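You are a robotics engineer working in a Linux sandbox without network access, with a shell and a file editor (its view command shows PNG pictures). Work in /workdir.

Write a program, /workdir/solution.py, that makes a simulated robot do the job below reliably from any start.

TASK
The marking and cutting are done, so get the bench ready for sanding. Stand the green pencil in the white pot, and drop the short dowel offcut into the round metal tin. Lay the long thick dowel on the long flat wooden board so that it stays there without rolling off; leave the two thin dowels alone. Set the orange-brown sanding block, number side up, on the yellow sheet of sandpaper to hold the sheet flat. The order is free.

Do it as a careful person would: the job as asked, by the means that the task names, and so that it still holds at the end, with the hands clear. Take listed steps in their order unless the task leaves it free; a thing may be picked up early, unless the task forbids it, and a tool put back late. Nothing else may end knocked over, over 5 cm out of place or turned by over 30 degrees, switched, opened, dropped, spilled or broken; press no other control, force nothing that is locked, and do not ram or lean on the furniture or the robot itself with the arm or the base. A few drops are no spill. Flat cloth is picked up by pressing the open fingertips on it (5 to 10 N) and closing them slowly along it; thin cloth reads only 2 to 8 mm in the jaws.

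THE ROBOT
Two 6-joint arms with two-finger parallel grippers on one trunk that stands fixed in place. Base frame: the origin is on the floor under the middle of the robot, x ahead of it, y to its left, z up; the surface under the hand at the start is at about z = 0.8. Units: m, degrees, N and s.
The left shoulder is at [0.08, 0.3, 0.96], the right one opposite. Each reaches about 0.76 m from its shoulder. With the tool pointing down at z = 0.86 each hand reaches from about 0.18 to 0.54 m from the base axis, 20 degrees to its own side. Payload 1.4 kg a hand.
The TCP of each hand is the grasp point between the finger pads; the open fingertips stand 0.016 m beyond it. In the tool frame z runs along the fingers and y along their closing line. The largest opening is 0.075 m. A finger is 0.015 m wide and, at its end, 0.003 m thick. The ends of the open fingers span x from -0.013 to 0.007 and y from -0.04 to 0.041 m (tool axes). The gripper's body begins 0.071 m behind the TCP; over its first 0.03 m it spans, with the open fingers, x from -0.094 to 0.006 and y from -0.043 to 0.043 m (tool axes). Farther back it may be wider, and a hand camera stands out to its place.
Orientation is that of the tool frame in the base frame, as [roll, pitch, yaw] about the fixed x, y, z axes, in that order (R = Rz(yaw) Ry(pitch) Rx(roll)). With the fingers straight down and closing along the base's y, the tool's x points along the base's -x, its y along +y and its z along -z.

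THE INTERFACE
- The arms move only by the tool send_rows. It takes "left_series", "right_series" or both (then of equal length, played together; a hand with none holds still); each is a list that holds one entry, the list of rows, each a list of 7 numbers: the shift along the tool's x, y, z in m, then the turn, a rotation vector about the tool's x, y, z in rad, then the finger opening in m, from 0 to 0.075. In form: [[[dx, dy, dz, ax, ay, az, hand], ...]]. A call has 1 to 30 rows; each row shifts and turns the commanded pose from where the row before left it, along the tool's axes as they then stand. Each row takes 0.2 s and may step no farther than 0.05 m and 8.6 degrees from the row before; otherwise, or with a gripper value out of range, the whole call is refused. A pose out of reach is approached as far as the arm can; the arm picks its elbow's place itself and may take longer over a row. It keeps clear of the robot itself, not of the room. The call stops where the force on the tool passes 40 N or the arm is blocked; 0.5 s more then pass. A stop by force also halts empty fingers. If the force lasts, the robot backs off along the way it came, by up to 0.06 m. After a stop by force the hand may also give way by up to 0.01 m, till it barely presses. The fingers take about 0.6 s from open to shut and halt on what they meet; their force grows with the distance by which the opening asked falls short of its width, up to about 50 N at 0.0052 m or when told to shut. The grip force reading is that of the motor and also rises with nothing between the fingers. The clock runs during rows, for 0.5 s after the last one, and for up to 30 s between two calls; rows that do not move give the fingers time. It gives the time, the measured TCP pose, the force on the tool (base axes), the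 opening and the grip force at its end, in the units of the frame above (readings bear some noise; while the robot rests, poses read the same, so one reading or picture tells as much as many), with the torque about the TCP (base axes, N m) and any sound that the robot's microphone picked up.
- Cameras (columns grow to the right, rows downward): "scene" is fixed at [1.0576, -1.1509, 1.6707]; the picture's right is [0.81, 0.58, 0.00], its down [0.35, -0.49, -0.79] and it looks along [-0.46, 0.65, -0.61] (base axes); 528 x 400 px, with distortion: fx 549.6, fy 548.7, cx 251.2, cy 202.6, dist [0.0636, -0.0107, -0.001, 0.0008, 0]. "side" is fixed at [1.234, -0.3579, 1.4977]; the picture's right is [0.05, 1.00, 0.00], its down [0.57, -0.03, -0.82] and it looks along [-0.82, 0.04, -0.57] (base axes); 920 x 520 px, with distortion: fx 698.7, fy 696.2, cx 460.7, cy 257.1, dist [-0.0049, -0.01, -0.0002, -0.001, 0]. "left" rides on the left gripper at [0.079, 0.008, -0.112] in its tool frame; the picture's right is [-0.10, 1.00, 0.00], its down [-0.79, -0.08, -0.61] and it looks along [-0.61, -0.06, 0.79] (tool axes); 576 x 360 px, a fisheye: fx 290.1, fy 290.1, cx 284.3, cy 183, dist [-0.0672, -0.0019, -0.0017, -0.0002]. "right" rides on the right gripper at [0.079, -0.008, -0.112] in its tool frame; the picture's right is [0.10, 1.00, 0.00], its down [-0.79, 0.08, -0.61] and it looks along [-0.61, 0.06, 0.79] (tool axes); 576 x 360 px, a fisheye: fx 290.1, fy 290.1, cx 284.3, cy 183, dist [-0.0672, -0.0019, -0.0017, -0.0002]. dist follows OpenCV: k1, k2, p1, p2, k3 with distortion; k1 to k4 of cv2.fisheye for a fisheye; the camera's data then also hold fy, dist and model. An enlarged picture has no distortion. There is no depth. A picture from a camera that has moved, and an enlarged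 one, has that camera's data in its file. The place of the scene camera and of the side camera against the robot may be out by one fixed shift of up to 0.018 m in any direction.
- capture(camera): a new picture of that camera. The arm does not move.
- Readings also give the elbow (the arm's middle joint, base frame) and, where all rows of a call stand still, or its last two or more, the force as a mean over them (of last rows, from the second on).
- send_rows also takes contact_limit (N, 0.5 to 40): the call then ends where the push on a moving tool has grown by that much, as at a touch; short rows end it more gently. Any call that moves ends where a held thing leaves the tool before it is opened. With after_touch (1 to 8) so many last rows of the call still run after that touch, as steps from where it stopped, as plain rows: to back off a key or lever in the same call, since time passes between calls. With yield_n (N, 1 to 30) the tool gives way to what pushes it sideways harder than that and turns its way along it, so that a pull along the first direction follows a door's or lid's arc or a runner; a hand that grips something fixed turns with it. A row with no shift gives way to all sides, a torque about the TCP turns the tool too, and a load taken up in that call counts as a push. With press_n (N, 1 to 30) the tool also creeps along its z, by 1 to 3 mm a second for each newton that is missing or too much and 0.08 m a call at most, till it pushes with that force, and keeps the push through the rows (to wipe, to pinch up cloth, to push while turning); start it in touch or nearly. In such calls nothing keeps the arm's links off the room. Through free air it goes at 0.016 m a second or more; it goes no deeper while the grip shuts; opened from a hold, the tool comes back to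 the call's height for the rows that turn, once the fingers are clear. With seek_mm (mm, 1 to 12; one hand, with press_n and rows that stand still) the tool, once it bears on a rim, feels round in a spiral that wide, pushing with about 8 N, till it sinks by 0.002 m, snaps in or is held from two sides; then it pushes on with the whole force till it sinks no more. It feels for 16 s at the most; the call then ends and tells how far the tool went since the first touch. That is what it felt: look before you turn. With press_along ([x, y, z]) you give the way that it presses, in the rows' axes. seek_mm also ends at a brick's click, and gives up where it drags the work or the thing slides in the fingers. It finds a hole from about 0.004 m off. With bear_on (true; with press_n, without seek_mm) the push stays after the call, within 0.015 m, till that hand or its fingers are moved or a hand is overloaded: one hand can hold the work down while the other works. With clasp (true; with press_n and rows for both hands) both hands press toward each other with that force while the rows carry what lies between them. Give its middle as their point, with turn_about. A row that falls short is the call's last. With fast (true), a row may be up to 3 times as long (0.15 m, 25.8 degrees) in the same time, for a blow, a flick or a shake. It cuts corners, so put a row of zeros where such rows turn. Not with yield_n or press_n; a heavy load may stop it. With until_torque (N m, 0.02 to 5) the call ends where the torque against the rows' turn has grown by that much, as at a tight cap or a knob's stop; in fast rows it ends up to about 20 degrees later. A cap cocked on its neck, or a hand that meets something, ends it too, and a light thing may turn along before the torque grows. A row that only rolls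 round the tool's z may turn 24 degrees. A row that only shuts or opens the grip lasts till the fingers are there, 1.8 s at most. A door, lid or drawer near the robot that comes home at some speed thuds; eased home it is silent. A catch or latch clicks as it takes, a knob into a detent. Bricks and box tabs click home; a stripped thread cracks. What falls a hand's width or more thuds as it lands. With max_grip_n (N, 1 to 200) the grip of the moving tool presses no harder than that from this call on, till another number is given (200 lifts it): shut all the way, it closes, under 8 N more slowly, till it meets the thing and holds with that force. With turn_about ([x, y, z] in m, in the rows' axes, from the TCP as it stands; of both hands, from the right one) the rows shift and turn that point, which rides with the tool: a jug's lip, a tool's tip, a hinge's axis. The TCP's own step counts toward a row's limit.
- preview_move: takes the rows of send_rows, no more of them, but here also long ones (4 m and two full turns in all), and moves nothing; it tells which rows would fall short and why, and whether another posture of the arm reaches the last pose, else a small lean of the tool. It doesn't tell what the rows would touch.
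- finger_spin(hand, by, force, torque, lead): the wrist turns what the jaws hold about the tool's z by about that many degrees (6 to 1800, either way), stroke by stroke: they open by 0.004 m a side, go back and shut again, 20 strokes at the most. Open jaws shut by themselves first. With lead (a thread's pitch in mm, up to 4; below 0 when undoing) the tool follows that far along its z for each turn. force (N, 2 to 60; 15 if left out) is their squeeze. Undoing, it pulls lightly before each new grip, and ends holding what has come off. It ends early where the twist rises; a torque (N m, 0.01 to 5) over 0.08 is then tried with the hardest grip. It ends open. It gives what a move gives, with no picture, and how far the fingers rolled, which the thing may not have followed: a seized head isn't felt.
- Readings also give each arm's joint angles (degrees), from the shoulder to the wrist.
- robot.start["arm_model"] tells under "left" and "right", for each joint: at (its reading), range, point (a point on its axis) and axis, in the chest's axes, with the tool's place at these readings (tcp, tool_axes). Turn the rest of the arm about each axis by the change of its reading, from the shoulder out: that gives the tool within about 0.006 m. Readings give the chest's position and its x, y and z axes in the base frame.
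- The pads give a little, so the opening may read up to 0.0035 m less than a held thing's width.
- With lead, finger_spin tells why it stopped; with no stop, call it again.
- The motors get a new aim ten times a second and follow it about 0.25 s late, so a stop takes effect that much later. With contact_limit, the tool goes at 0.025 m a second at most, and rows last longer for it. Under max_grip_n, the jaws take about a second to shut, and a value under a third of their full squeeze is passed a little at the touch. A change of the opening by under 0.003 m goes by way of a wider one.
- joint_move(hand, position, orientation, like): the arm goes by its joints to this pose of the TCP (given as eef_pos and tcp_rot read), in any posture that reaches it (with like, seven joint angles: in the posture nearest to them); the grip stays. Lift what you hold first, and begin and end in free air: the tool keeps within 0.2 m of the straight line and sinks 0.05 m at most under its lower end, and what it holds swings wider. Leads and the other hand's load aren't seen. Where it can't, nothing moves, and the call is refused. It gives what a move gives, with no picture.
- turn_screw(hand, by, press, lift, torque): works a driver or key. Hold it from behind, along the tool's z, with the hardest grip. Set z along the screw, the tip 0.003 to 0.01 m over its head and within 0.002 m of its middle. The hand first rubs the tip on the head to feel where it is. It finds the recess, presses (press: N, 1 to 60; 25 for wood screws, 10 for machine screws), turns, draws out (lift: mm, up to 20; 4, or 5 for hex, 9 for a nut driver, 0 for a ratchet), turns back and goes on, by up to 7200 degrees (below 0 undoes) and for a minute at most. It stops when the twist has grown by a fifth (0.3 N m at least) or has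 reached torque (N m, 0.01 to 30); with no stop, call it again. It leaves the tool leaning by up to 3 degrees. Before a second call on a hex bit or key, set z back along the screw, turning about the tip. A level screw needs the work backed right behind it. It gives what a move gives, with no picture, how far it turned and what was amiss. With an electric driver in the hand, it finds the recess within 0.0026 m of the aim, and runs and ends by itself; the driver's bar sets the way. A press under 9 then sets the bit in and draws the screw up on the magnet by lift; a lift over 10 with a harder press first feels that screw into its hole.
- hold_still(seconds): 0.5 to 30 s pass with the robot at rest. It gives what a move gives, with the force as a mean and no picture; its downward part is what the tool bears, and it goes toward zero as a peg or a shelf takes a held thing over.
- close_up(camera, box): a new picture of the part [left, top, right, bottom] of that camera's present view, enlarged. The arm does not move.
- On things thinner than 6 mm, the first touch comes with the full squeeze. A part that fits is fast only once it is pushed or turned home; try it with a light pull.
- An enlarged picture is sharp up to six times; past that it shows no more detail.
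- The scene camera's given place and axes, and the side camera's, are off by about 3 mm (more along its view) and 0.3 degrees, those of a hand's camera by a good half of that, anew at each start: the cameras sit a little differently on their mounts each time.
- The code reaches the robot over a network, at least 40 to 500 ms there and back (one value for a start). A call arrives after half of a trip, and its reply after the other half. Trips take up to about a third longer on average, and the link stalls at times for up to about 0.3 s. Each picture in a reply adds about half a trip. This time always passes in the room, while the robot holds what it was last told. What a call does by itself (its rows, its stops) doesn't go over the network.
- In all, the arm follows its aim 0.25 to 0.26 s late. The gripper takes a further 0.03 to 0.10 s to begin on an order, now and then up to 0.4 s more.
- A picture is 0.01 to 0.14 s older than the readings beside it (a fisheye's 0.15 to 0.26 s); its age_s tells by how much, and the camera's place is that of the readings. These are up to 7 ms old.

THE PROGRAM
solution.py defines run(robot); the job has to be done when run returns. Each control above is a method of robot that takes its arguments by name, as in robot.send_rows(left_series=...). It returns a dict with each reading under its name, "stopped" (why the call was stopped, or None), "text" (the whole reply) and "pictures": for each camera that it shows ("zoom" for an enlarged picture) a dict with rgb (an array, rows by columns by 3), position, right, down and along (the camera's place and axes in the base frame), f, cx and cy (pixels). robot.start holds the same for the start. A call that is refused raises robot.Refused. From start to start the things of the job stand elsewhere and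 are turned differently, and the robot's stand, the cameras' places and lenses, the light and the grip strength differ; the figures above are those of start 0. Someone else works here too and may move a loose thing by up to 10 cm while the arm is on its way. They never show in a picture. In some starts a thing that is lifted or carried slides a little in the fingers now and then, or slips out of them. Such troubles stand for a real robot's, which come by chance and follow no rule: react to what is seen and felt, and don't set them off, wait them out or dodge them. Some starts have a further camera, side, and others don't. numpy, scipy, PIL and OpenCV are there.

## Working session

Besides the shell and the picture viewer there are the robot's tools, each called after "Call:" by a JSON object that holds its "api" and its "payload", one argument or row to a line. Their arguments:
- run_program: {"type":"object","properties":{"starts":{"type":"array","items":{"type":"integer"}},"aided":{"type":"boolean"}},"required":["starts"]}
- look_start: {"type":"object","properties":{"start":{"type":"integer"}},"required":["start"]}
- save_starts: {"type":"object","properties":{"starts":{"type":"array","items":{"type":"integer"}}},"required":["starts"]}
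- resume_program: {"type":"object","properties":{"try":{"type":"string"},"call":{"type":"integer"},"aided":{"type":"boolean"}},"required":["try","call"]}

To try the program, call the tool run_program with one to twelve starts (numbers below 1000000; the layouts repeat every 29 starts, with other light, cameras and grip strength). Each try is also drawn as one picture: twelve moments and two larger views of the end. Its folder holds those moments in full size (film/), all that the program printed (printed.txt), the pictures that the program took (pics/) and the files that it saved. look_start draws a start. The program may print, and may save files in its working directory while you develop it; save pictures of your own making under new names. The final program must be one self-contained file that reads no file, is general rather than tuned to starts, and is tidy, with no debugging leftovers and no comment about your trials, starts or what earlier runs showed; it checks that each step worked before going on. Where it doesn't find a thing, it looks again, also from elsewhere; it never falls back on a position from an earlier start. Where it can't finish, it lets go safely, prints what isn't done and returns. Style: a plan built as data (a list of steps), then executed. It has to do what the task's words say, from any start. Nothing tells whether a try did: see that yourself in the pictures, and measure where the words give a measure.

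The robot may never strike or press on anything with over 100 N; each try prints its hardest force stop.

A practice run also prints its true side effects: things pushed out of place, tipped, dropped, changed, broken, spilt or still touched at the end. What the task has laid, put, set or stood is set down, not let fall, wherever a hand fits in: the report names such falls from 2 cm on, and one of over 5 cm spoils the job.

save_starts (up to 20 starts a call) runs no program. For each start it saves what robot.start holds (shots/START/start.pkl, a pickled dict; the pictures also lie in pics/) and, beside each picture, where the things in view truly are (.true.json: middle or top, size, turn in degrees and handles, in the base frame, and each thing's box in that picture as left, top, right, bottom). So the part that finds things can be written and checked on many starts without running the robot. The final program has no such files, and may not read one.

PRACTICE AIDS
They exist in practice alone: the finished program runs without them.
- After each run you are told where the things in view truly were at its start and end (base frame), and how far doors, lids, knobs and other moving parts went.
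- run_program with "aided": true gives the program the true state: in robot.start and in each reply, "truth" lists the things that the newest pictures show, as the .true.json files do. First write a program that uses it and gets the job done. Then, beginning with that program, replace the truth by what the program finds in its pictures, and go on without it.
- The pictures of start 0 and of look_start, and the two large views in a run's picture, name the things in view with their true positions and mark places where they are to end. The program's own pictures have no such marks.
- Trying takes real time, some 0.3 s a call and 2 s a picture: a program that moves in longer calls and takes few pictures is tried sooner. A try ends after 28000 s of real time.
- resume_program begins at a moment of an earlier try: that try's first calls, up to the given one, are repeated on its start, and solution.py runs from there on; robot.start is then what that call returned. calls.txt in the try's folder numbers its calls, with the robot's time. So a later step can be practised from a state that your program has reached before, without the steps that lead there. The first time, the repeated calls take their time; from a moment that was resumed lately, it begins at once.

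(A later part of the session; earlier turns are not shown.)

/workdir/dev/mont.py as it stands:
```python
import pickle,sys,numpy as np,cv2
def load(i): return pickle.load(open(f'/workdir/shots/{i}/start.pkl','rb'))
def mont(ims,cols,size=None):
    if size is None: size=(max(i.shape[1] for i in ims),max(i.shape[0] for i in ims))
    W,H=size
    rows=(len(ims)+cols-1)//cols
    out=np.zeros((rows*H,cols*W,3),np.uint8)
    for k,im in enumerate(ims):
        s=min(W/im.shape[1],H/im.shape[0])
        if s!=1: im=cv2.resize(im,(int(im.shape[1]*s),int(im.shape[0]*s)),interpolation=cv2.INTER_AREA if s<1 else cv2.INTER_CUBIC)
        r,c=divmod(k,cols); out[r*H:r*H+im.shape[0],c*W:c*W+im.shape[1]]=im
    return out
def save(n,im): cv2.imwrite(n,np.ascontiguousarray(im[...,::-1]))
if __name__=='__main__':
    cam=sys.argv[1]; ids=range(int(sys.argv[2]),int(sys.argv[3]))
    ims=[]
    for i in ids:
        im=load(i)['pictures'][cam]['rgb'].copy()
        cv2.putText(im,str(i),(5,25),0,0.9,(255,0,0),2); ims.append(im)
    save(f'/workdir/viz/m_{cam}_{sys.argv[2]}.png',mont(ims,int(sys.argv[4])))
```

View /workdir/viz/m_scene_0.png

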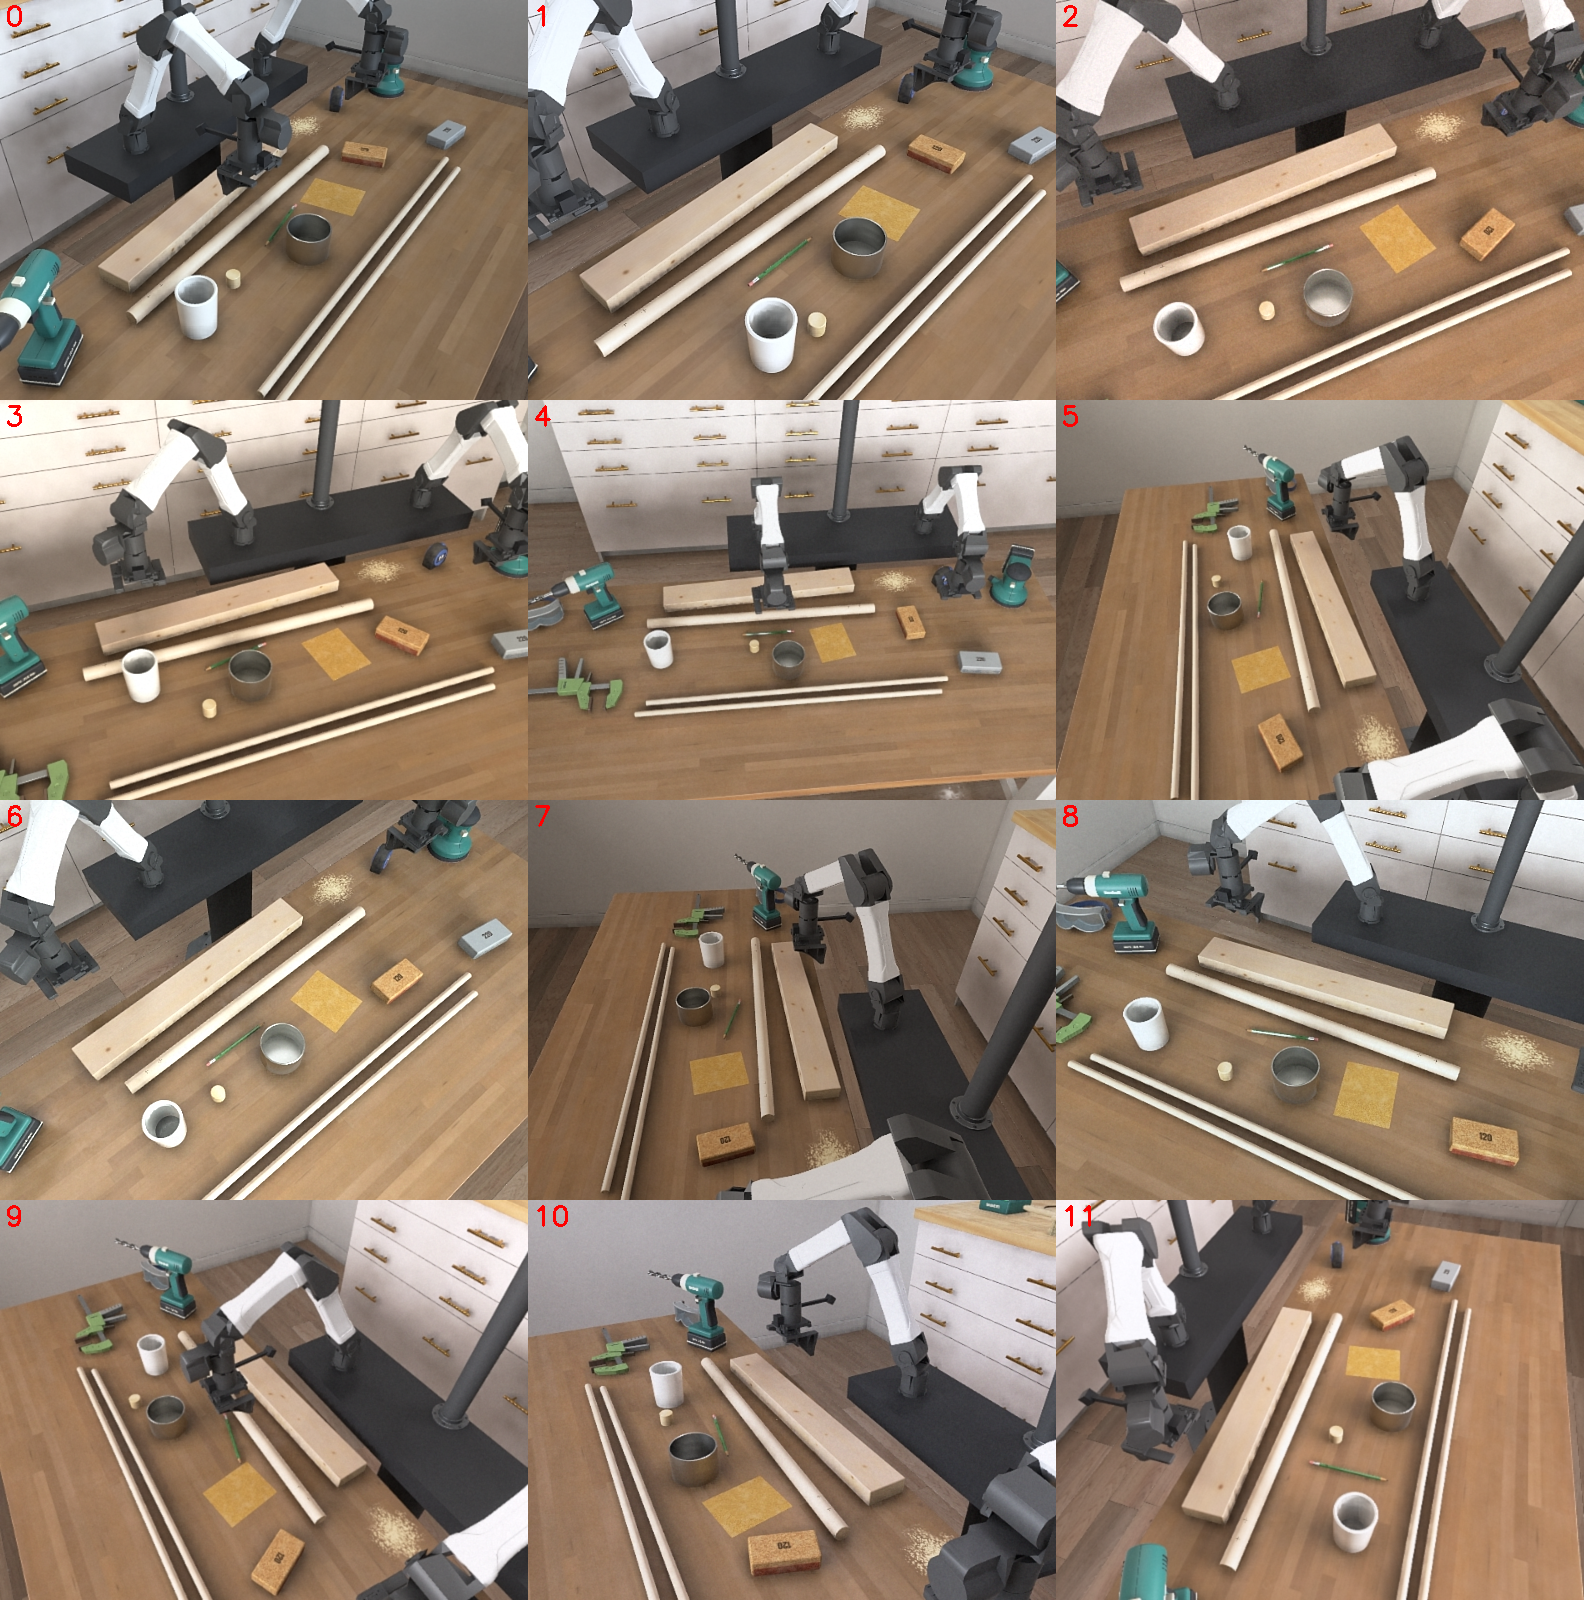

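View /workdir/viz/m_side_0.png

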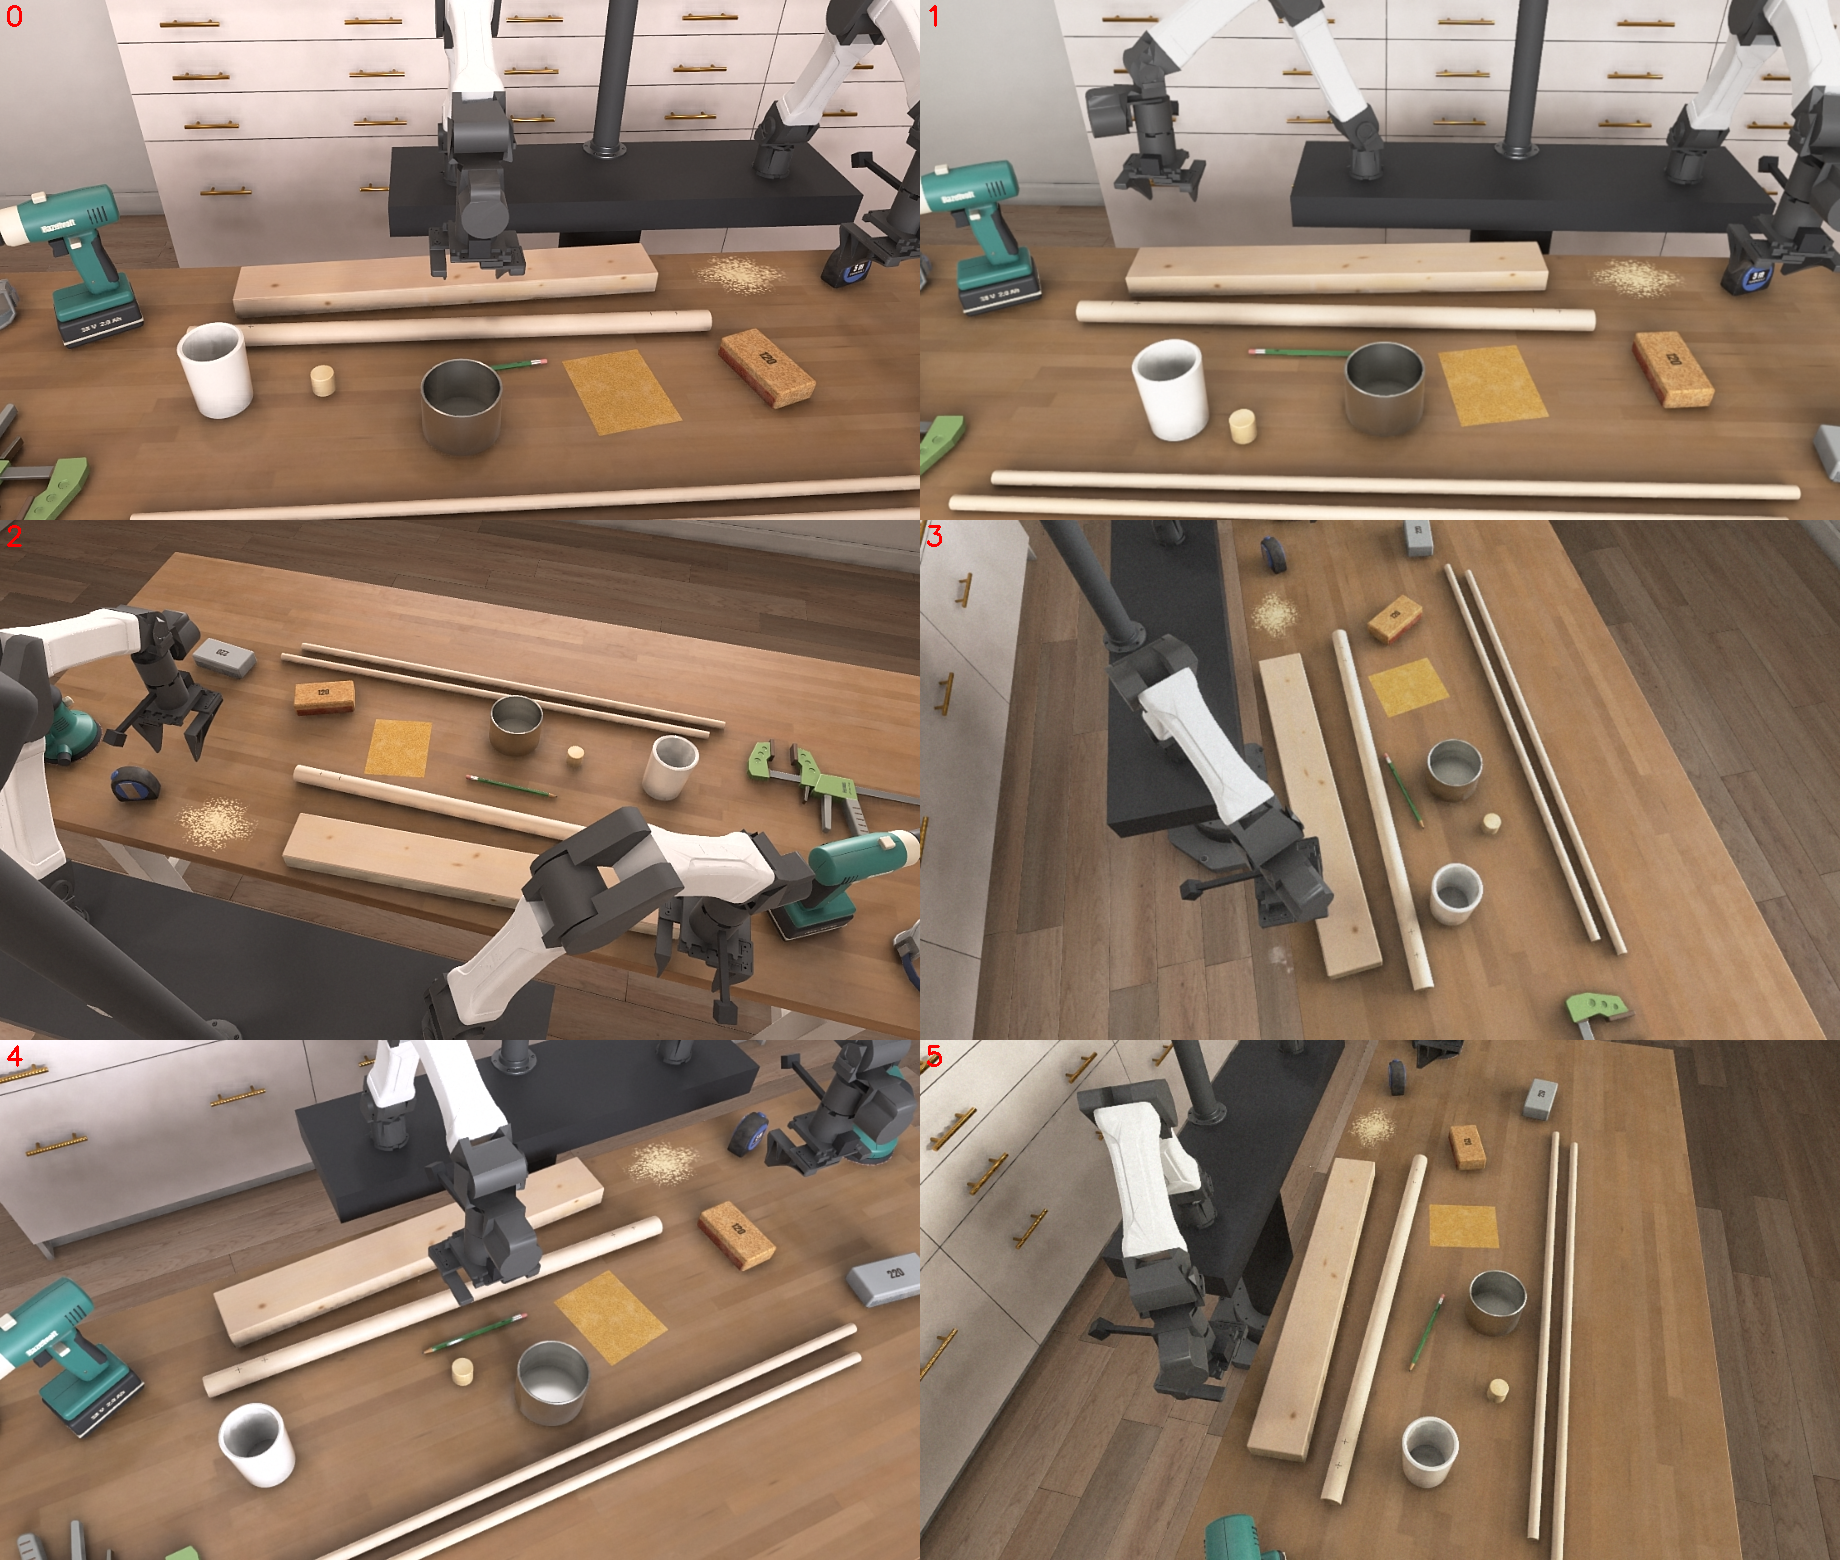

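```bash
cd /workdir; cat > dev/tab.py <<'E'
import json,pickle,os,sys
import numpy as np
def truth(i):
    T={}
    for c in ['scene','side','left','right']:
        f=f'/workdir/shots/{i}/pics/000_{c}.true.json'
        if not os.path.exists(f): continue
        for t in json.load(open(f))['things']:
            T.setdefault(t['name'],t)
    return T
if __name__=='__main__':
  for i in range(40):
    T=truth(i)
    s=pickle.load(open(f'/workdir/shots/{i}/start.pkl','rb'))
    o=f'{i:2d} '
    for n in ['pencil','pen pot','dowel end','scrap tin','thick four-spot dowel','backer board top','coarse sanding block','sandpaper sheet']:
        t=T.get(n)
        if t:
            c=t.get('centre',t.get('top'))
            o+= f"{n[:3]} {c[0]:.2f},{c[1]:5.2f}"+(f",{t.get('yaw',0):4.0f}" if n in('pencil','thick four-spot dowel','backer board top','coarse sanding block') else '')+"| " 
        else: o+= n+' none'
    print(o, T['pencil']['foot_top_z'])
  for i in range(40):
    s=pickle.load(open(f'/workdir/shots/{i}/start.pkl','rb'))
    print(i,s['left_eef_pos'],s['left_tcp_rot'],s['right_eef_pos'],s['right_tcp_rot'],s['chest position'],[ (c,p['rgb'].shape[:2],p['f']) for c,p in s['pictures'].items() if c in('scene','side','right')])
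  names={}
  for i in range(40):
    for n,t in truth(i).items(): names.setdefault(n,set()).add(tuple(t.get('size',())))
  for n,v in names.items(): print(n,v)
E
python3 dev/tab.py
```

```text
 0 pen 0.53,-0.29, -82| pen 0.56,-0.64| dow 0.55,-0.51| scr 0.62,-0.33| thi 0.45,-0.33,  90| bac 0.33,-0.33,  93| coa 0.55, 0.10,  18| san 0.57,-0.11|  [0.8, 0.808]
 1 pen 0.52,-0.36,  90| pen 0.65,-0.51| dow 0.67,-0.42| scr 0.62,-0.25| thi 0.45,-0.33,  90| bac 0.33,-0.33,  93| coa 0.55, 0.13,   5| san 0.57,-0.11|  [0.8, 0.808]
 2 pen 0.53,-0.29, -91| pen 0.61,-0.57| dow 0.62,-0.40| scr 0.65,-0.27| thi 0.45,-0.28,  90| bac 0.33,-0.28,  93| coa 0.65, 0.12, -69| san 0.57,-0.06|  [0.8, 0.808]
 3 pen 0.45,-0.45, -78| pen 0.48,-0.69| dow 0.59,-0.56| scr 0.55,-0.45| thi 0.40,-0.43,  90| bac 0.28,-0.43,  93| coa 0.53,-0.03,  36| san 0.52,-0.21|  [0.8, 0.808]
 4 pen 0.47,-0.32, -90| pen 0.54,-0.66| dow 0.53,-0.36| scr 0.60,-0.26| thi 0.40,-0.33,  90| bac 0.28,-0.33,  93| coa 0.47, 0.16,   4| san 0.52,-0.11|  [0.8, 0.808]
 5 pen 0.54,-0.43,-101| pen 0.58,-0.67| dow 0.68,-0.53| scr 0.65,-0.37| thi 0.45,-0.38,  90| bac 0.33,-0.38,  93| coa 0.55, 0.07, -72| san 0.57,-0.16|  [0.8, 0.808]
 6 pen 0.57,-0.41,  90| pen 0.64,-0.64| dow 0.64,-0.52| scr 0.66,-0.34| thi 0.49,-0.28,  92| bac 0.38,-0.38,  93| coa 0.69, 0.01,  89| san 0.62,-0.16|  [0.8, 0.808]
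 7 pen 0.48,-0.41,  74| pen 0.55,-0.71| dow 0.54,-0.53| scr 0.59,-0.44| thi 0.40,-0.43,  90| bac 0.28,-0.43,  93| coa 0.50, 0.01,  11| san 0.52,-0.21|  [0.8, 0.808]
 8 pen 0.51,-0.35, -74| pen 0.65,-0.61| dow 0.66,-0.41| scr 0.62,-0.26| thi 0.45,-0.33,  90| bac 0.33,-0.33,  93| coa 0.58, 0.13, 102| san 0.57,-0.11|  [0.8, 0.808]
 9 pen 0.46,-0.26,  76| pen 0.53,-0.62| dow 0.64,-0.51| scr 0.59,-0.39| thi 0.40,-0.33,  90| bac 0.28,-0.33,  93| coa 0.53, 0.08,  26| san 0.52,-0.11|  [0.8, 0.808]
10 pen 0.54,-0.41,  81| pen 0.60,-0.61| dow 0.64,-0.52| scr 0.63,-0.30| thi 0.45,-0.38,  90| bac 0.33,-0.38,  93| coa 0.56,-0.01, -18| san 0.57,-0.16|  [0.8, 0.808]
11 pen 0.59,-0.51,   3| pen 0.64,-0.65| dow 0.54,-0.43| scr 0.65,-0.33| thi 0.43,-0.41,  91| bac 0.33,-0.38,  93| coa 0.58, 0.03,  52| san 0.57,-0.16|  [0.8, 0.808]
12 pen 0.46,-0.38, -90| pen 0.52,-0.54| dow 0.62,-0.42| scr 0.60,-0.31| thi 0.40,-0.30, -90| bac 0.28,-0.38,  93| coa 0.57, 0.06,-150| san 0.52,-0.16|  [0.8, 0.808]
13 pen 0.62,-0.40, 178| pen 0.56,-0.61| dow 0.60,-0.46| scr 0.63,-0.30| thi 0.45,-0.38,  90| bac 0.33,-0.38,  93| coa 0.57, 0.09,  31| san 0.57,-0.16|  [0.8, 0.808]
14 pen 0.47,-0.36,  90| pen 0.51,-0.57| dow 0.53,-0.43| scr 0.57,-0.33| thi 0.40,-0.33,  90| bac 0.28,-0.33,  93| coa 0.51, 0.04, 148| san 0.52,-0.11|  [0.8, 0.808]
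15 pen 0.47,-0.38,  91| pen 0.52,-0.66| dow 0.56,-0.45| scr 0.55,-0.33| thi 0.39,-0.30, -88| bac 0.28,-0.38,  93| coa 0.51, 0.04, -11| san 0.52,-0.16|  [0.8, 0.808]
16 pen 0.51,-0.42,-106| pen 0.62,-0.64| dow 0.68,-0.43| scr 0.64,-0.31| thi 0.45,-0.38,  90| bac 0.33,-0.38,  93| coa 0.49, 0.09,  -6| san 0.57,-0.16|  [0.8, 0.808]
17 pen 0.53,-0.42,-176| pen 0.50,-0.59| dow 0.61,-0.52| scr 0.53,-0.31| thi 0.40,-0.33,  90| bac 0.28,-0.33,  93| coa 0.56, 0.15,  48| san 0.52,-0.11|  [0.8, 0.808]
18 pen 0.53,-0.32, -75| pen 0.55,-0.70| dow 0.69,-0.57| scr 0.64,-0.32| thi 0.45,-0.38,  90| bac 0.33,-0.38,  93| coa 0.63, 0.07,-107| san 0.57,-0.16|  [0.8, 0.808]
19 pen 0.56,-0.42,-150| pen 0.59,-0.70| dow 0.60,-0.51| scr 0.59,-0.29| thi 0.45,-0.38,  90| bac 0.33,-0.38,  93| coa 0.63, 0.01,  56| san 0.57,-0.16|  [0.8, 0.808]
20 pen 0.50,-0.36,-103| pen 0.58,-0.70| dow 0.54,-0.49| scr 0.64,-0.34| thi 0.45,-0.38,  90| bac 0.33,-0.38,  93| coa 0.47, 0.09, 137| san 0.57,-0.16|  [0.8, 0.808]
21 pen 0.47,-0.41,  90| pen 0.49,-0.68| dow 0.60,-0.49| scr 0.54,-0.33| thi 0.40,-0.38,  90| bac 0.28,-0.38,  93| coa 0.58,-0.01,-142| san 0.52,-0.16|  [0.8, 0.808]
22 pen 0.48,-0.25,  90| pen 0.61,-0.50| dow 0.59,-0.38| scr 0.56,-0.22| thi 0.40,-0.23,  90| bac 0.28,-0.23,  93| coa 0.57, 0.18,  29| san 0.52,-0.01|  [0.8, 0.808]
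23 pen 0.45,-0.32,  94| pen 0.57,-0.63| dow 0.65,-0.50| scr 0.57,-0.28| thi 0.40,-0.33,  90| bac 0.28,-0.33,  93| coa 0.47, 0.13, -17| san 0.52,-0.11|  [0.8, 0.808]
24 pen 0.45,-0.41,  90| pen 0.59,-0.60| dow 0.58,-0.50| scr 0.56,-0.40| thi 0.40,-0.38,  90| bac 0.28,-0.38,  93| coa 0.48, 0.06, 162| san 0.52,-0.16|  [0.8, 0.808]
25 pen 0.59,-0.47, 125| pen 0.55,-0.63| dow 0.68,-0.52| scr 0.56,-0.28| thi 0.45,-0.33,  90| bac 0.33,-0.33,  93| coa 0.58, 0.04, -63| san 0.57,-0.11|  [0.8, 0.808]
26 pen 0.46,-0.34, 100| pen 0.50,-0.67| dow 0.55,-0.48| scr 0.57,-0.37| thi 0.39,-0.35,  91| bac 0.28,-0.38,  93| coa 0.57, 0.09,-151| san 0.52,-0.16|  [0.8, 0.808]
27 pen 0.61,-0.51,  27| pen 0.54,-0.70| dow 0.62,-0.63| scr 0.58,-0.35| thi 0.45,-0.43,  90| bac 0.33,-0.43,  93| coa 0.61, 0.04,  79| san 0.57,-0.21|  [0.8, 0.808]
28 pen 0.50,-0.43,  85| pen 0.64,-0.60| dow 0.57,-0.59| scr 0.62,-0.36| thi 0.45,-0.38,  90| bac 0.33,-0.38,  93| coa 0.53, 0.04,  90| san 0.57,-0.16|  [0.8, 0.808]
29 pen 0.53,-0.29, -82| pen 0.56,-0.64| dow 0.55,-0.51| scr 0.62,-0.33| thi 0.45,-0.33,  90| bac 0.33,-0.33,  93| coa 0.55, 0.10,  18| san 0.57,-0.11|  [0.8, 0.808]
30 pen 0.52,-0.36,  90| pen 0.65,-0.51| dow 0.67,-0.42| scr 0.62,-0.25| thi 0.45,-0.33,  90| bac 0.33,-0.33,  93| coa 0.55, 0.13,   5| san 0.57,-0.11|  [0.8, 0.808]
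31 pen 0.53,-0.29, -91| pen 0.61,-0.57| dow 0.62,-0.40| scr 0.65,-0.27| thi 0.45,-0.28,  90| bac 0.33,-0.28,  93| coa 0.65, 0.12, -69| san 0.57,-0.06|  [0.8, 0.808]
32 pen 0.45,-0.45, -78| pen 0.48,-0.69| dow 0.59,-0.56| scr 0.55,-0.45| thi 0.40,-0.43,  90| bac 0.28,-0.43,  93| coa 0.53,-0.03,  36| san 0.52,-0.21|  [0.8, 0.808]
33 pen 0.47,-0.32, -90| pen 0.54,-0.66| dow 0.53,-0.36| scr 0.60,-0.26| thi 0.40,-0.33,  90| bac 0.28,-0.33,  93| coa 0.47, 0.16,   4| san 0.52,-0.11|  [0.8, 0.808]
34 pen 0.54,-0.43,-101| pen 0.58,-0.67| dow 0.68,-0.53| scr 0.65,-0.37| thi 0.45,-0.38,  90| bac 0.33,-0.38,  93| coa 0.55, 0.07, -72| san 0.57,-0.16|  [0.8, 0.808]
35 pen 0.57,-0.41,  90| pen 0.64,-0.64| dow 0.64,-0.52| scr 0.66,-0.34| thi 0.49,-0.28,  92| bac 0.38,-0.38,  93| coa 0.69, 0.01,  89| san 0.62,-0.16|  [0.8, 0.808]
36 pen 0.48,-0.41,  74| pen 0.55,-0.71| dow 0.54,-0.53| scr 0.59,-0.44| thi 0.40,-0.43,  90| bac 0.28,-0.43,  93| coa 0.50, 0.01,  11| san 0.52,-0.21|  [0.8, 0.808]
37 pen 0.51,-0.35, -74| pen 0.65,-0.61| dow 0.66,-0.41| scr 0.62,-0.26| thi 0.45,-0.33,  90| bac 0.33,-0.33,  93| coa 0.58, 0.13, 102| san 0.57,-0.11|  [0.8, 0.808]
38 pen 0.46,-0.26,  76| pen 0.53,-0.62| dow 0.64,-0.51| scr 0.59,-0.39| thi 0.40,-0.33,  90| bac 0.28,-0.33,  93| coa 0.53, 0.08,  26| san 0.52,-0.11|  [0.8, 0.808]
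39 pen 0.54,-0.41,  81| pen 0.60,-0.61| dow 0.64,-0.52| scr 0.63,-0.30| thi 0.45,-0.38,  90| bac 0.33,-0.38,  93| coa 0.56,-0.01, -18| san 0.57,-0.16|  [0.8, 0.808]
0 [0.3974, 0.2999, 0.8851] [-179.4, 0.2, 179.9] [0.3967, -0.3004, 0.8842] [179.6, -0.1, -179.9] [-0.0001, -0.0, 0.9598] [('scene', (400, 528), 549.6), ('right', (360, 576), 290.1), ('side', (520, 920), 698.7)]
1 [0.3967, 0.2976, 0.8845] [-179.6, 0.0, 179.4] [0.1991, -0.6235, 0.8816] [-179.6, -0.5, 179.8] [-0.0, -0.0, 0.96] [('scene', (400, 528), 487.2), ('right', (360, 576), 290.1), ('side', (520, 920), 698.7)]
2 [0.3984, 0.2975, 0.8855] [-179.6, 0.4, 179.5] [0.2108, -0.6186, 0.8814] [-179.8, -0.5, 179.9] [0.0, 0.0001, 0.9601] [('scene', (400, 528), 458.1), ('right', (360, 576), 290.1), ('side', (520, 920), 622.7)]
3 [0.3981, 0.2999, 0.8856] [-179.6, 0.5, 179.9] [0.1887, -0.627, 0.8814] [-179.8, -0.2, 179.9] [-0.0001, 0.0002, 0.9599] [('scene', (400, 528), 549.6), ('right', (360, 576), 290.1), ('side', (520, 920), 570.7)]
4 [0.398, 0.2999, 0.8845] [179.5, 0.2, 179.5] [0.3977, -0.3003, 0.8854] [-179.5, 0.1, -179.5] [0.0001, 0.0, 0.96] [('scene', (400, 528), 549.6), ('right', (360, 576), 290.1), ('side', (520, 920), 698.7)]
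5 [0.3991, 0.2985, 0.8855] [-179.7, 0.6, 179.7] [0.1884, -0.6267, 0.8814] [-179.8, -0.4, 179.7] [0.0001, -0.0001, 0.96] [('scene', (400, 528), 379.3), ('right', (360, 576), 290.1), ('side', (520, 920), 556.2)]
6 [0.3983, 0.303, 0.8852] [179.6, 0.3, -179.9] [0.1886, -0.6274, 0.8818] [-179.7, -0.4, 179.9] [-0.0002, 0.0001, 0.9601] [('scene', (400, 528), 441.4), ('right', (360, 576), 290.1), ('side', (520, 920), 613.2)]
7 [0.3988, 0.2986, 0.8858] [-179.6, 0.5, 179.6] [0.1878, -0.627, 0.8823] [-179.7, -0.6, 179.9] [-0.0001, -0.0, 0.9601] [('scene', (400, 528), 420.5), ('right', (360, 576), 290.1), ('side', (520, 920), 698.7)]
8 [0.398, 0.2979, 0.8851] [-179.8, 0.3, 179.5] [0.1954, -0.625, 0.8816] [-179.7, -0.7, 179.9] [-0.0003, 0.0001, 0.9601] [('scene', (400, 528), 471.0), ('right', (360, 576), 290.1), ('side', (520, 920), 643.0)]
9 [0.3971, 0.3014, 0.8847] [179.6, 0.0, 179.7] [0.3987, -0.302, 0.886] [180.0, 0.5, -180.0] [-0.0001, 0.0002, 0.9601] [('scene', (400, 528), 415.9), ('right', (360, 576), 290.1), ('side', (520, 920), 698.7)]
10 [0.397, 0.2974, 0.885] [-179.5, -0.1, 179.5] [0.1879, -0.6263, 0.8817] [-180.0, -0.6, -180.0] [0.0001, 0.0001, 0.9599] [('scene', (400, 528), 497.6), ('right', (360, 576), 290.1), ('side', (520, 920), 698.7)]
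11 [0.3997, 0.2976, 0.8853] [-179.7, 0.7, 179.4] [0.1892, -0.626, 0.8813] [179.9, -0.2, 179.8] [-0.0001, -0.0001, 0.9601] [('scene', (400, 528), 425.7), ('right', (360, 576), 290.1), ('side', (520, 920), 622.3)]
12 [0.3991, 0.2974, 0.8848] [-179.6, 0.5, 179.5] [0.3961, -0.2999, 0.8894] [-179.5, -0.2, -179.5] [0.0, -0.0001, 0.9599] [('scene', (400, 528), 531.1), ('right', (360, 576), 290.1), ('side', (520, 920), 698.7)]
13 [0.3997, 0.2978, 0.8859] [-179.7, 0.7, 179.5] [0.1878, -0.626, 0.8819] [179.9, -0.6, -180.0] [-0.0001, -0.0001, 0.9598] [('scene', (400, 528), 487.9), ('right', (360, 576), 290.1), ('side', (520, 920), 583.1)]
14 [0.3974, 0.2998, 0.8852] [179.7, 0.2, 179.5] [0.1878, -0.628, 0.8873] [-179.5, -0.5, 179.8] [0.0001, -0.0002, 0.9601] [('scene', (400, 528), 549.6), ('right', (360, 576), 290.1), ('side', (520, 920), 698.7)]
15 [0.3972, 0.2977, 0.8844] [-179.6, 0.1, 179.4] [0.3978, -0.2992, 0.8847] [-179.6, 0.2, -179.3] [-0.0, 0.0, 0.96] [('scene', (400, 528), 549.6), ('right', (360, 576), 290.1), ('side', (520, 920), 698.7)]
16 [0.3985, 0.2998, 0.8857] [-179.7, 0.5, 179.8] [0.1879, -0.6266, 0.8813] [-179.9, -0.6, 179.9] [-0.0, -0.0003, 0.9599] [('scene', (400, 528), 427.3), ('right', (360, 576), 290.1), ('side', (520, 920), 664.9)]
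17 [0.3979, 0.3029, 0.8851] [179.5, 0.2, 179.9] [0.1882, -0.6276, 0.8832] [-179.6, -0.5, 179.9] [-0.0, -0.0, 0.9601] [('scene', (400, 528), 460.2), ('right', (360, 576), 290.1), ('side', (520, 920), 568.7)]
18 [0.3974, 0.2977, 0.8847] [-179.7, 0.2, 179.4] [0.3982, -0.2972, 0.8837] [179.6, 0.2, -179.5] [0.0001, -0.0001, 0.9598] [('scene', (400, 528), 417.2), ('right', (360, 576), 290.1), ('side', (520, 920), 698.7)]
19 [0.3976, 0.2974, 0.8846] [-179.7, 0.2, 179.5] [0.1885, -0.6272, 0.8814] [-179.6, -0.3, 179.8] [-0.0, 0.0001, 0.96] [('scene', (400, 528), 412.1), ('right', (360, 576), 290.1), ('side', (520, 920), 523.5)]
20 [0.3966, 0.2974, 0.887] [-179.6, -0.1, 179.5] [0.1879, -0.6269, 0.8819] [-179.8, -0.6, 179.8] [0.0001, -0.0, 0.9601] [('scene', (400, 528), 449.7), ('right', (360, 576), 290.1), ('side', (520, 920), 527.9)]
21 [0.3982, 0.2985, 0.8851] [-179.7, 0.3, 179.6] [0.3975, -0.2973, 0.886] [179.6, 0.2, -179.5] [-0.0001, 0.0001, 0.9599] [('scene', (400, 528), 434.0), ('right', (360, 576), 290.1), ('side', (520, 920), 698.7)]
22 [0.3973, 0.2974, 0.8857] [-179.5, 0.1, 179.5] [0.3978, -0.3002, 0.8847] [179.6, 0.2, 180.0] [0.0001, 0.0, 0.9601] [('scene', (400, 528), 415.3), ('right', (360, 576), 290.1), ('side', (520, 920), 698.7)]
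23 [0.3978, 0.303, 0.8848] [179.7, 0.2, 180.0] [0.3961, -0.3024, 0.8869] [-179.7, -0.1, -180.0] [0.0, 0.0001, 0.9602] [('scene', (400, 528), 549.6), ('right', (360, 576), 290.1), ('side', (520, 920), 698.7)]
24 [0.3985, 0.2998, 0.8849] [179.6, 0.4, 179.5] [0.396, -0.3024, 0.8868] [-179.7, -0.2, -179.9] [0.0, -0.0001, 0.9601] [('scene', (400, 528), 549.6), ('right', (360, 576), 290.1), ('side', (520, 920), 698.7)]
25 [0.3978, 0.3028, 0.8859] [179.6, 0.3, -180.0] [0.3985, -0.3007, 0.8844] [179.6, 0.3, -179.9] [-0.0, 0.0003, 0.9599] [('scene', (400, 528), 549.6), ('right', (360, 576), 290.1), ('side', (520, 920), 546.2)]
26 [0.3991, 0.2977, 0.8844] [-179.6, 0.5, 179.5] [0.1875, -0.627, 0.8926] [-179.6, -0.6, 179.8] [-0.0, -0.0001, 0.9601] [('scene', (400, 528), 441.1), ('right', (360, 576), 290.1), ('side', (520, 920), 612.9)]
27 [0.3976, 0.3013, 0.8848] [-179.6, 0.2, -179.9] [0.1899, -0.6261, 0.8808] [179.8, 0.1, 179.8] [0.0002, 0.0001, 0.96] [('scene', (400, 528), 395.9), ('right', (360, 576), 290.1), ('side', (520, 920), 551.6)]
28 [0.3968, 0.299, 0.8848] [179.9, 0.0, 179.4] [0.1877, -0.6273, 0.8815] [-179.7, -0.6, 179.8] [0.0, -0.0, 0.96] [('scene', (400, 528), 537.3), ('right', (360, 576), 290.1), ('side', (520, 920), 558.1)]
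29 [0.3976, 0.3024, 0.8857] [-179.9, 0.3, -180.0] [0.188, -0.6272, 0.882] [-179.7, -0.4, 179.8] [-0.0001, -0.0001, 0.9599] [('scene', (400, 528), 378.4), ('right', (360, 576), 290.1), ('side', (520, 920), 585.0)]
30 [0.3972, 0.3028, 0.885] [179.6, 0.0, 179.9] [0.1994, -0.6232, 0.8815] [-179.7, -0.4, 179.8] [0.0, 0.0, 0.9599] [('scene', (400, 528), 486.8), ('right', (360, 576), 290.1), ('side', (520, 920), 611.8)]
31 [0.3983, 0.3003, 0.8856] [179.6, 0.4, 179.5] [0.2111, -0.6186, 0.882] [-179.7, -0.4, -180.0] [0.0002, -0.0001, 0.9601] [('scene', (400, 528), 451.5), ('right', (360, 576), 290.1), ('side', (520, 920), 643.3)]
32 [0.3984, 0.3005, 0.8852] [179.6, 0.3, 179.6] [0.1886, -0.6272, 0.8817] [-179.8, -0.3, 179.8] [-0.0001, -0.0001, 0.9599] [('scene', (400, 528), 499.0), ('right', (360, 576), 290.1), ('side', (520, 920), 698.7)]
33 [0.3984, 0.2999, 0.8851] [179.6, 0.4, 179.5] [0.3978, -0.3027, 0.8865] [-179.5, 0.2, -179.9] [-0.0002, -0.0, 0.9599] [('scene', (400, 528), 449.0), ('right', (360, 576), 290.1), ('side', (520, 920), 698.7)]
34 [0.399, 0.2977, 0.8842] [-179.7, 0.4, 179.5] [0.1883, -0.6269, 0.8815] [-179.8, -0.4, 179.7] [-0.0001, -0.0, 0.9599] [('scene', (400, 528), 545.1), ('right', (360, 576), 290.1), ('side', (520, 920), 698.7)]
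35 [0.3983, 0.303, 0.8856] [179.6, 0.3, -179.9] [0.1887, -0.6272, 0.8818] [-179.7, -0.4, 179.9] [0.0001, -0.0001, 0.96] [('scene', (400, 528), 467.1), ('right', (360, 576), 290.1), ('side', (520, 920), 655.6)]
36 [0.3986, 0.3004, 0.8851] [-179.6, 0.4, 179.9] [0.1878, -0.6271, 0.8818] [-179.8, -0.6, 179.9] [-0.0001, -0.0, 0.9601] [('scene', (400, 528), 442.8), ('right', (360, 576), 290.1), ('side', (520, 920), 698.7)]
37 [0.3983, 0.3032, 0.8863] [179.5, 0.3, -179.9] [0.1951, -0.6249, 0.8822] [-179.7, -0.7, 179.9] [-0.0001, -0.0, 0.9599] [('scene', (400, 528), 444.7), ('right', (360, 576), 290.1), ('side', (520, 920), 663.8)]
38 [0.397, 0.3035, 0.8848] [179.5, 0.0, 180.0] [0.399, -0.3024, 0.8858] [-179.7, 0.5, -179.9] [-0.0001, 0.0001, 0.9598] [('scene', (400, 528), 437.0), ('right', (360, 576), 290.1), ('side', (520, 920), 698.7)]
39 [0.3972, 0.2999, 0.8859] [179.6, 0.0, 179.5] [0.188, -0.6265, 0.882] [-179.9, -0.6, -180.0] [0.0001, 0.0, 0.9599] [('scene', (400, 528), 549.6), ('right', (360, 576), 290.1), ('side', (520, 920), 617.0)]
pencil {(0.172, 0.008, 0.008)}
pen pot {(0.08, 0.078, 0.1)}
dowel end {(0.031, 0.031, 0.03)}
scrap tin {(0.1, 0.1, 0.07)}
thick four-spot dowel {(0.762, 0.032, 0.032)}
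backer board top {(0.66, 0.088)}
coarse sanding block {(0.12, 0.064, 0.032)}
sandpaper sheet {()}
tape measure {(0.072, 0.032, 0.067)}
backer board {(0.66, 0.089, 0.038)}
sander switch {()}
palm sander {(0.135, 0.14, 0.128)}
battery pack {(0.108, 0.072, 0.046)}
fine sanding block {(0.12, 0.064, 0.032)}
thin dowel {(0.914, 0.016, 0.016)}
cordless drill {(0.14, 0.066, 0.179)}
drill direction switch {()}
drill trigger {()}
```

View /workdir/viz/m_scene_12.png

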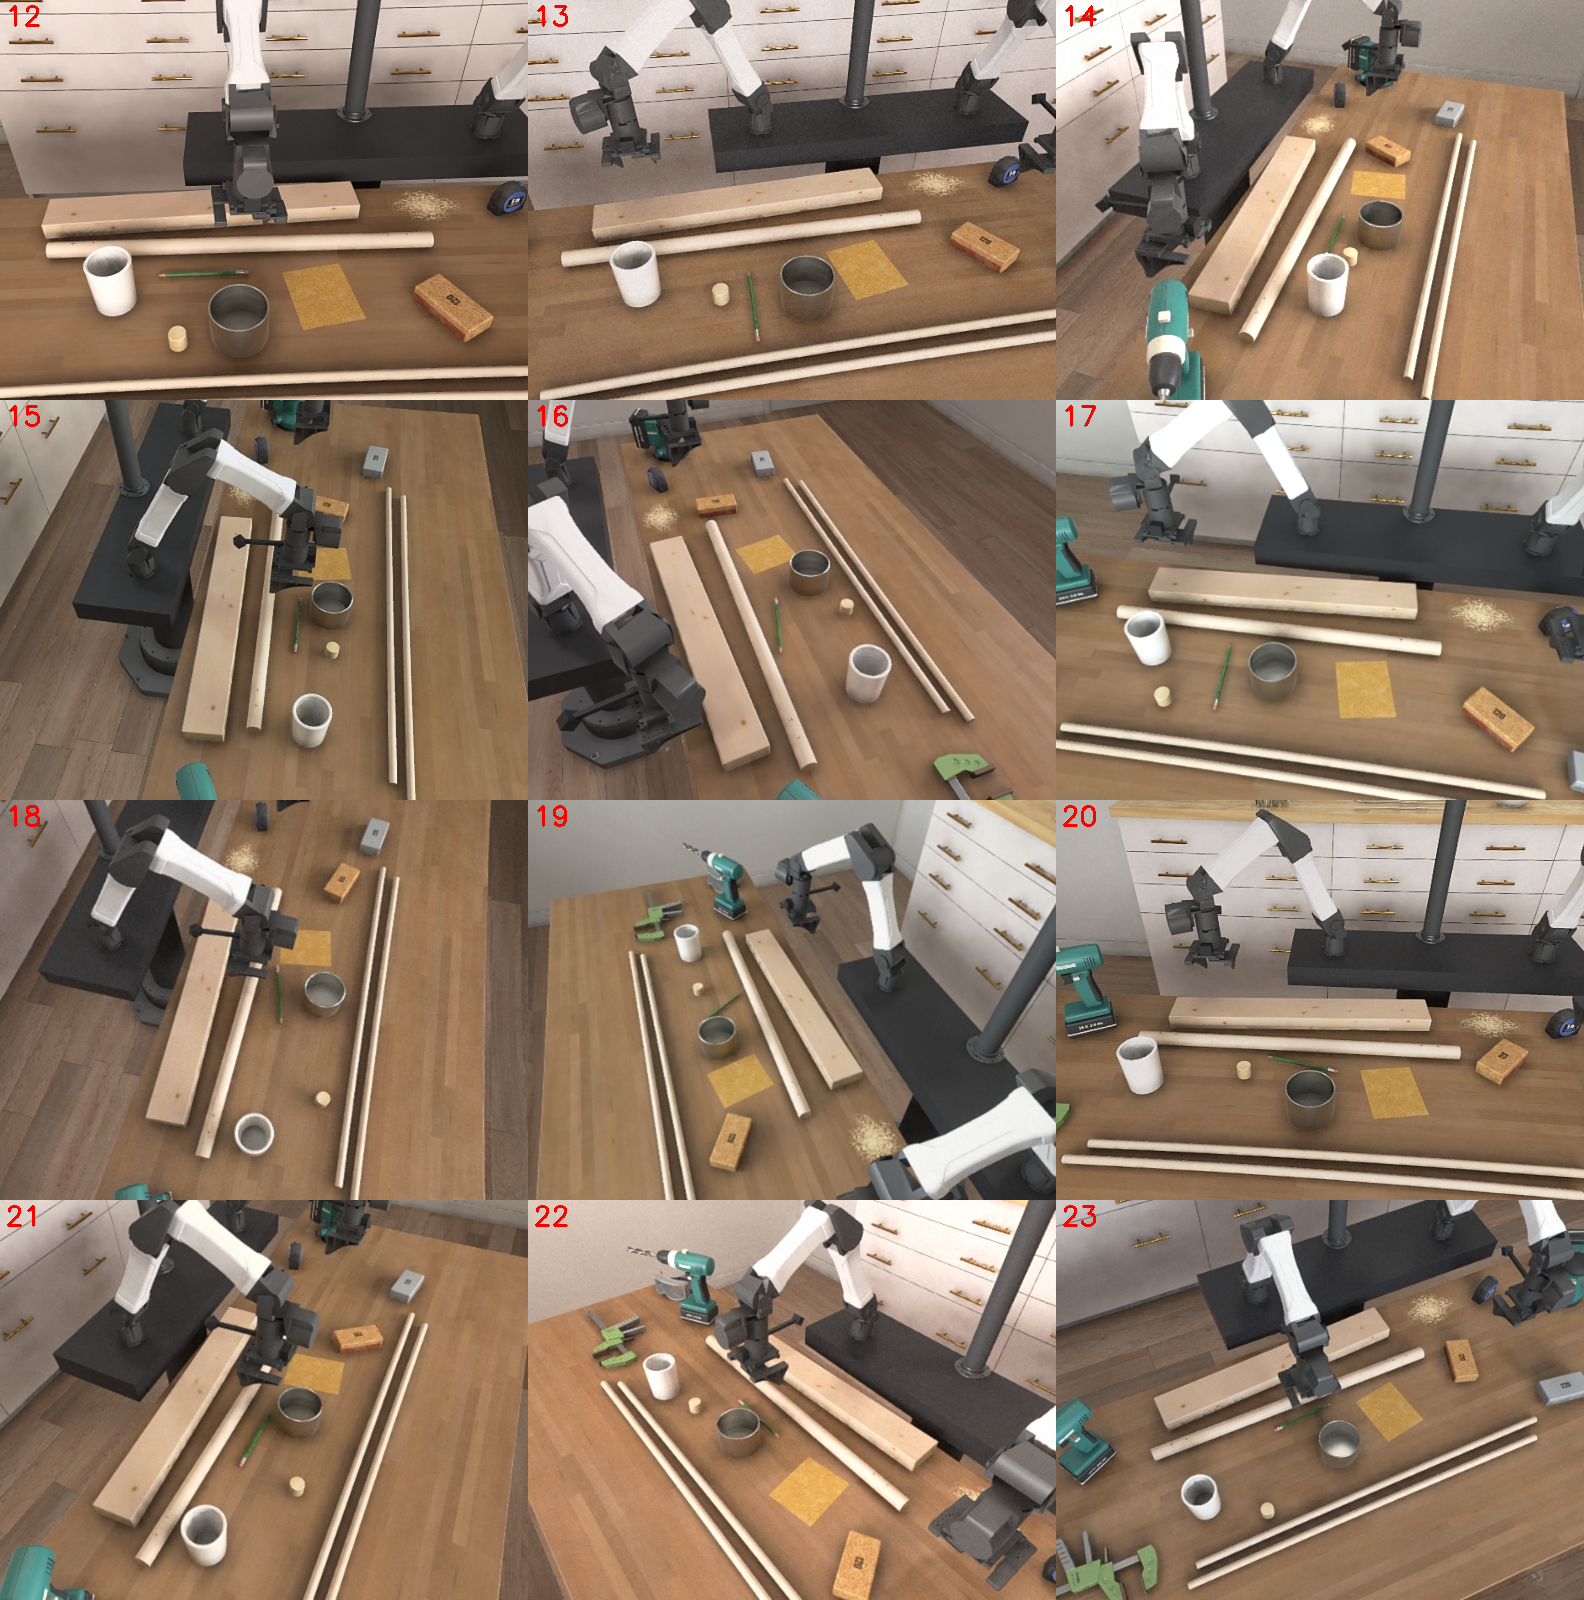

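```bash
cd /workdir; python3 - <<'E'
import sys; sys.path.insert(0,'dev')
from mont import *
ims=[load(i)['pictures'][c]['rgb'] for i,c in [(0,'right'),(0,'left'),(4,'right'),(9,'right'),(1,'right'),(12,'right')]]
save('viz/a.png',mont(ims,2,(864,540)))
a=load(2)['pictures']['side']['rgb'][60:260,80:260]
b=load(5)['pictures']['side']['rgb'][190:390,150:350]
c=load(2)['pictures']['side']['rgb'][310:510,600:800]
save('viz/b.png',mont([a,b,c],3,(560,560)))
E
```

```text
(no output)
```

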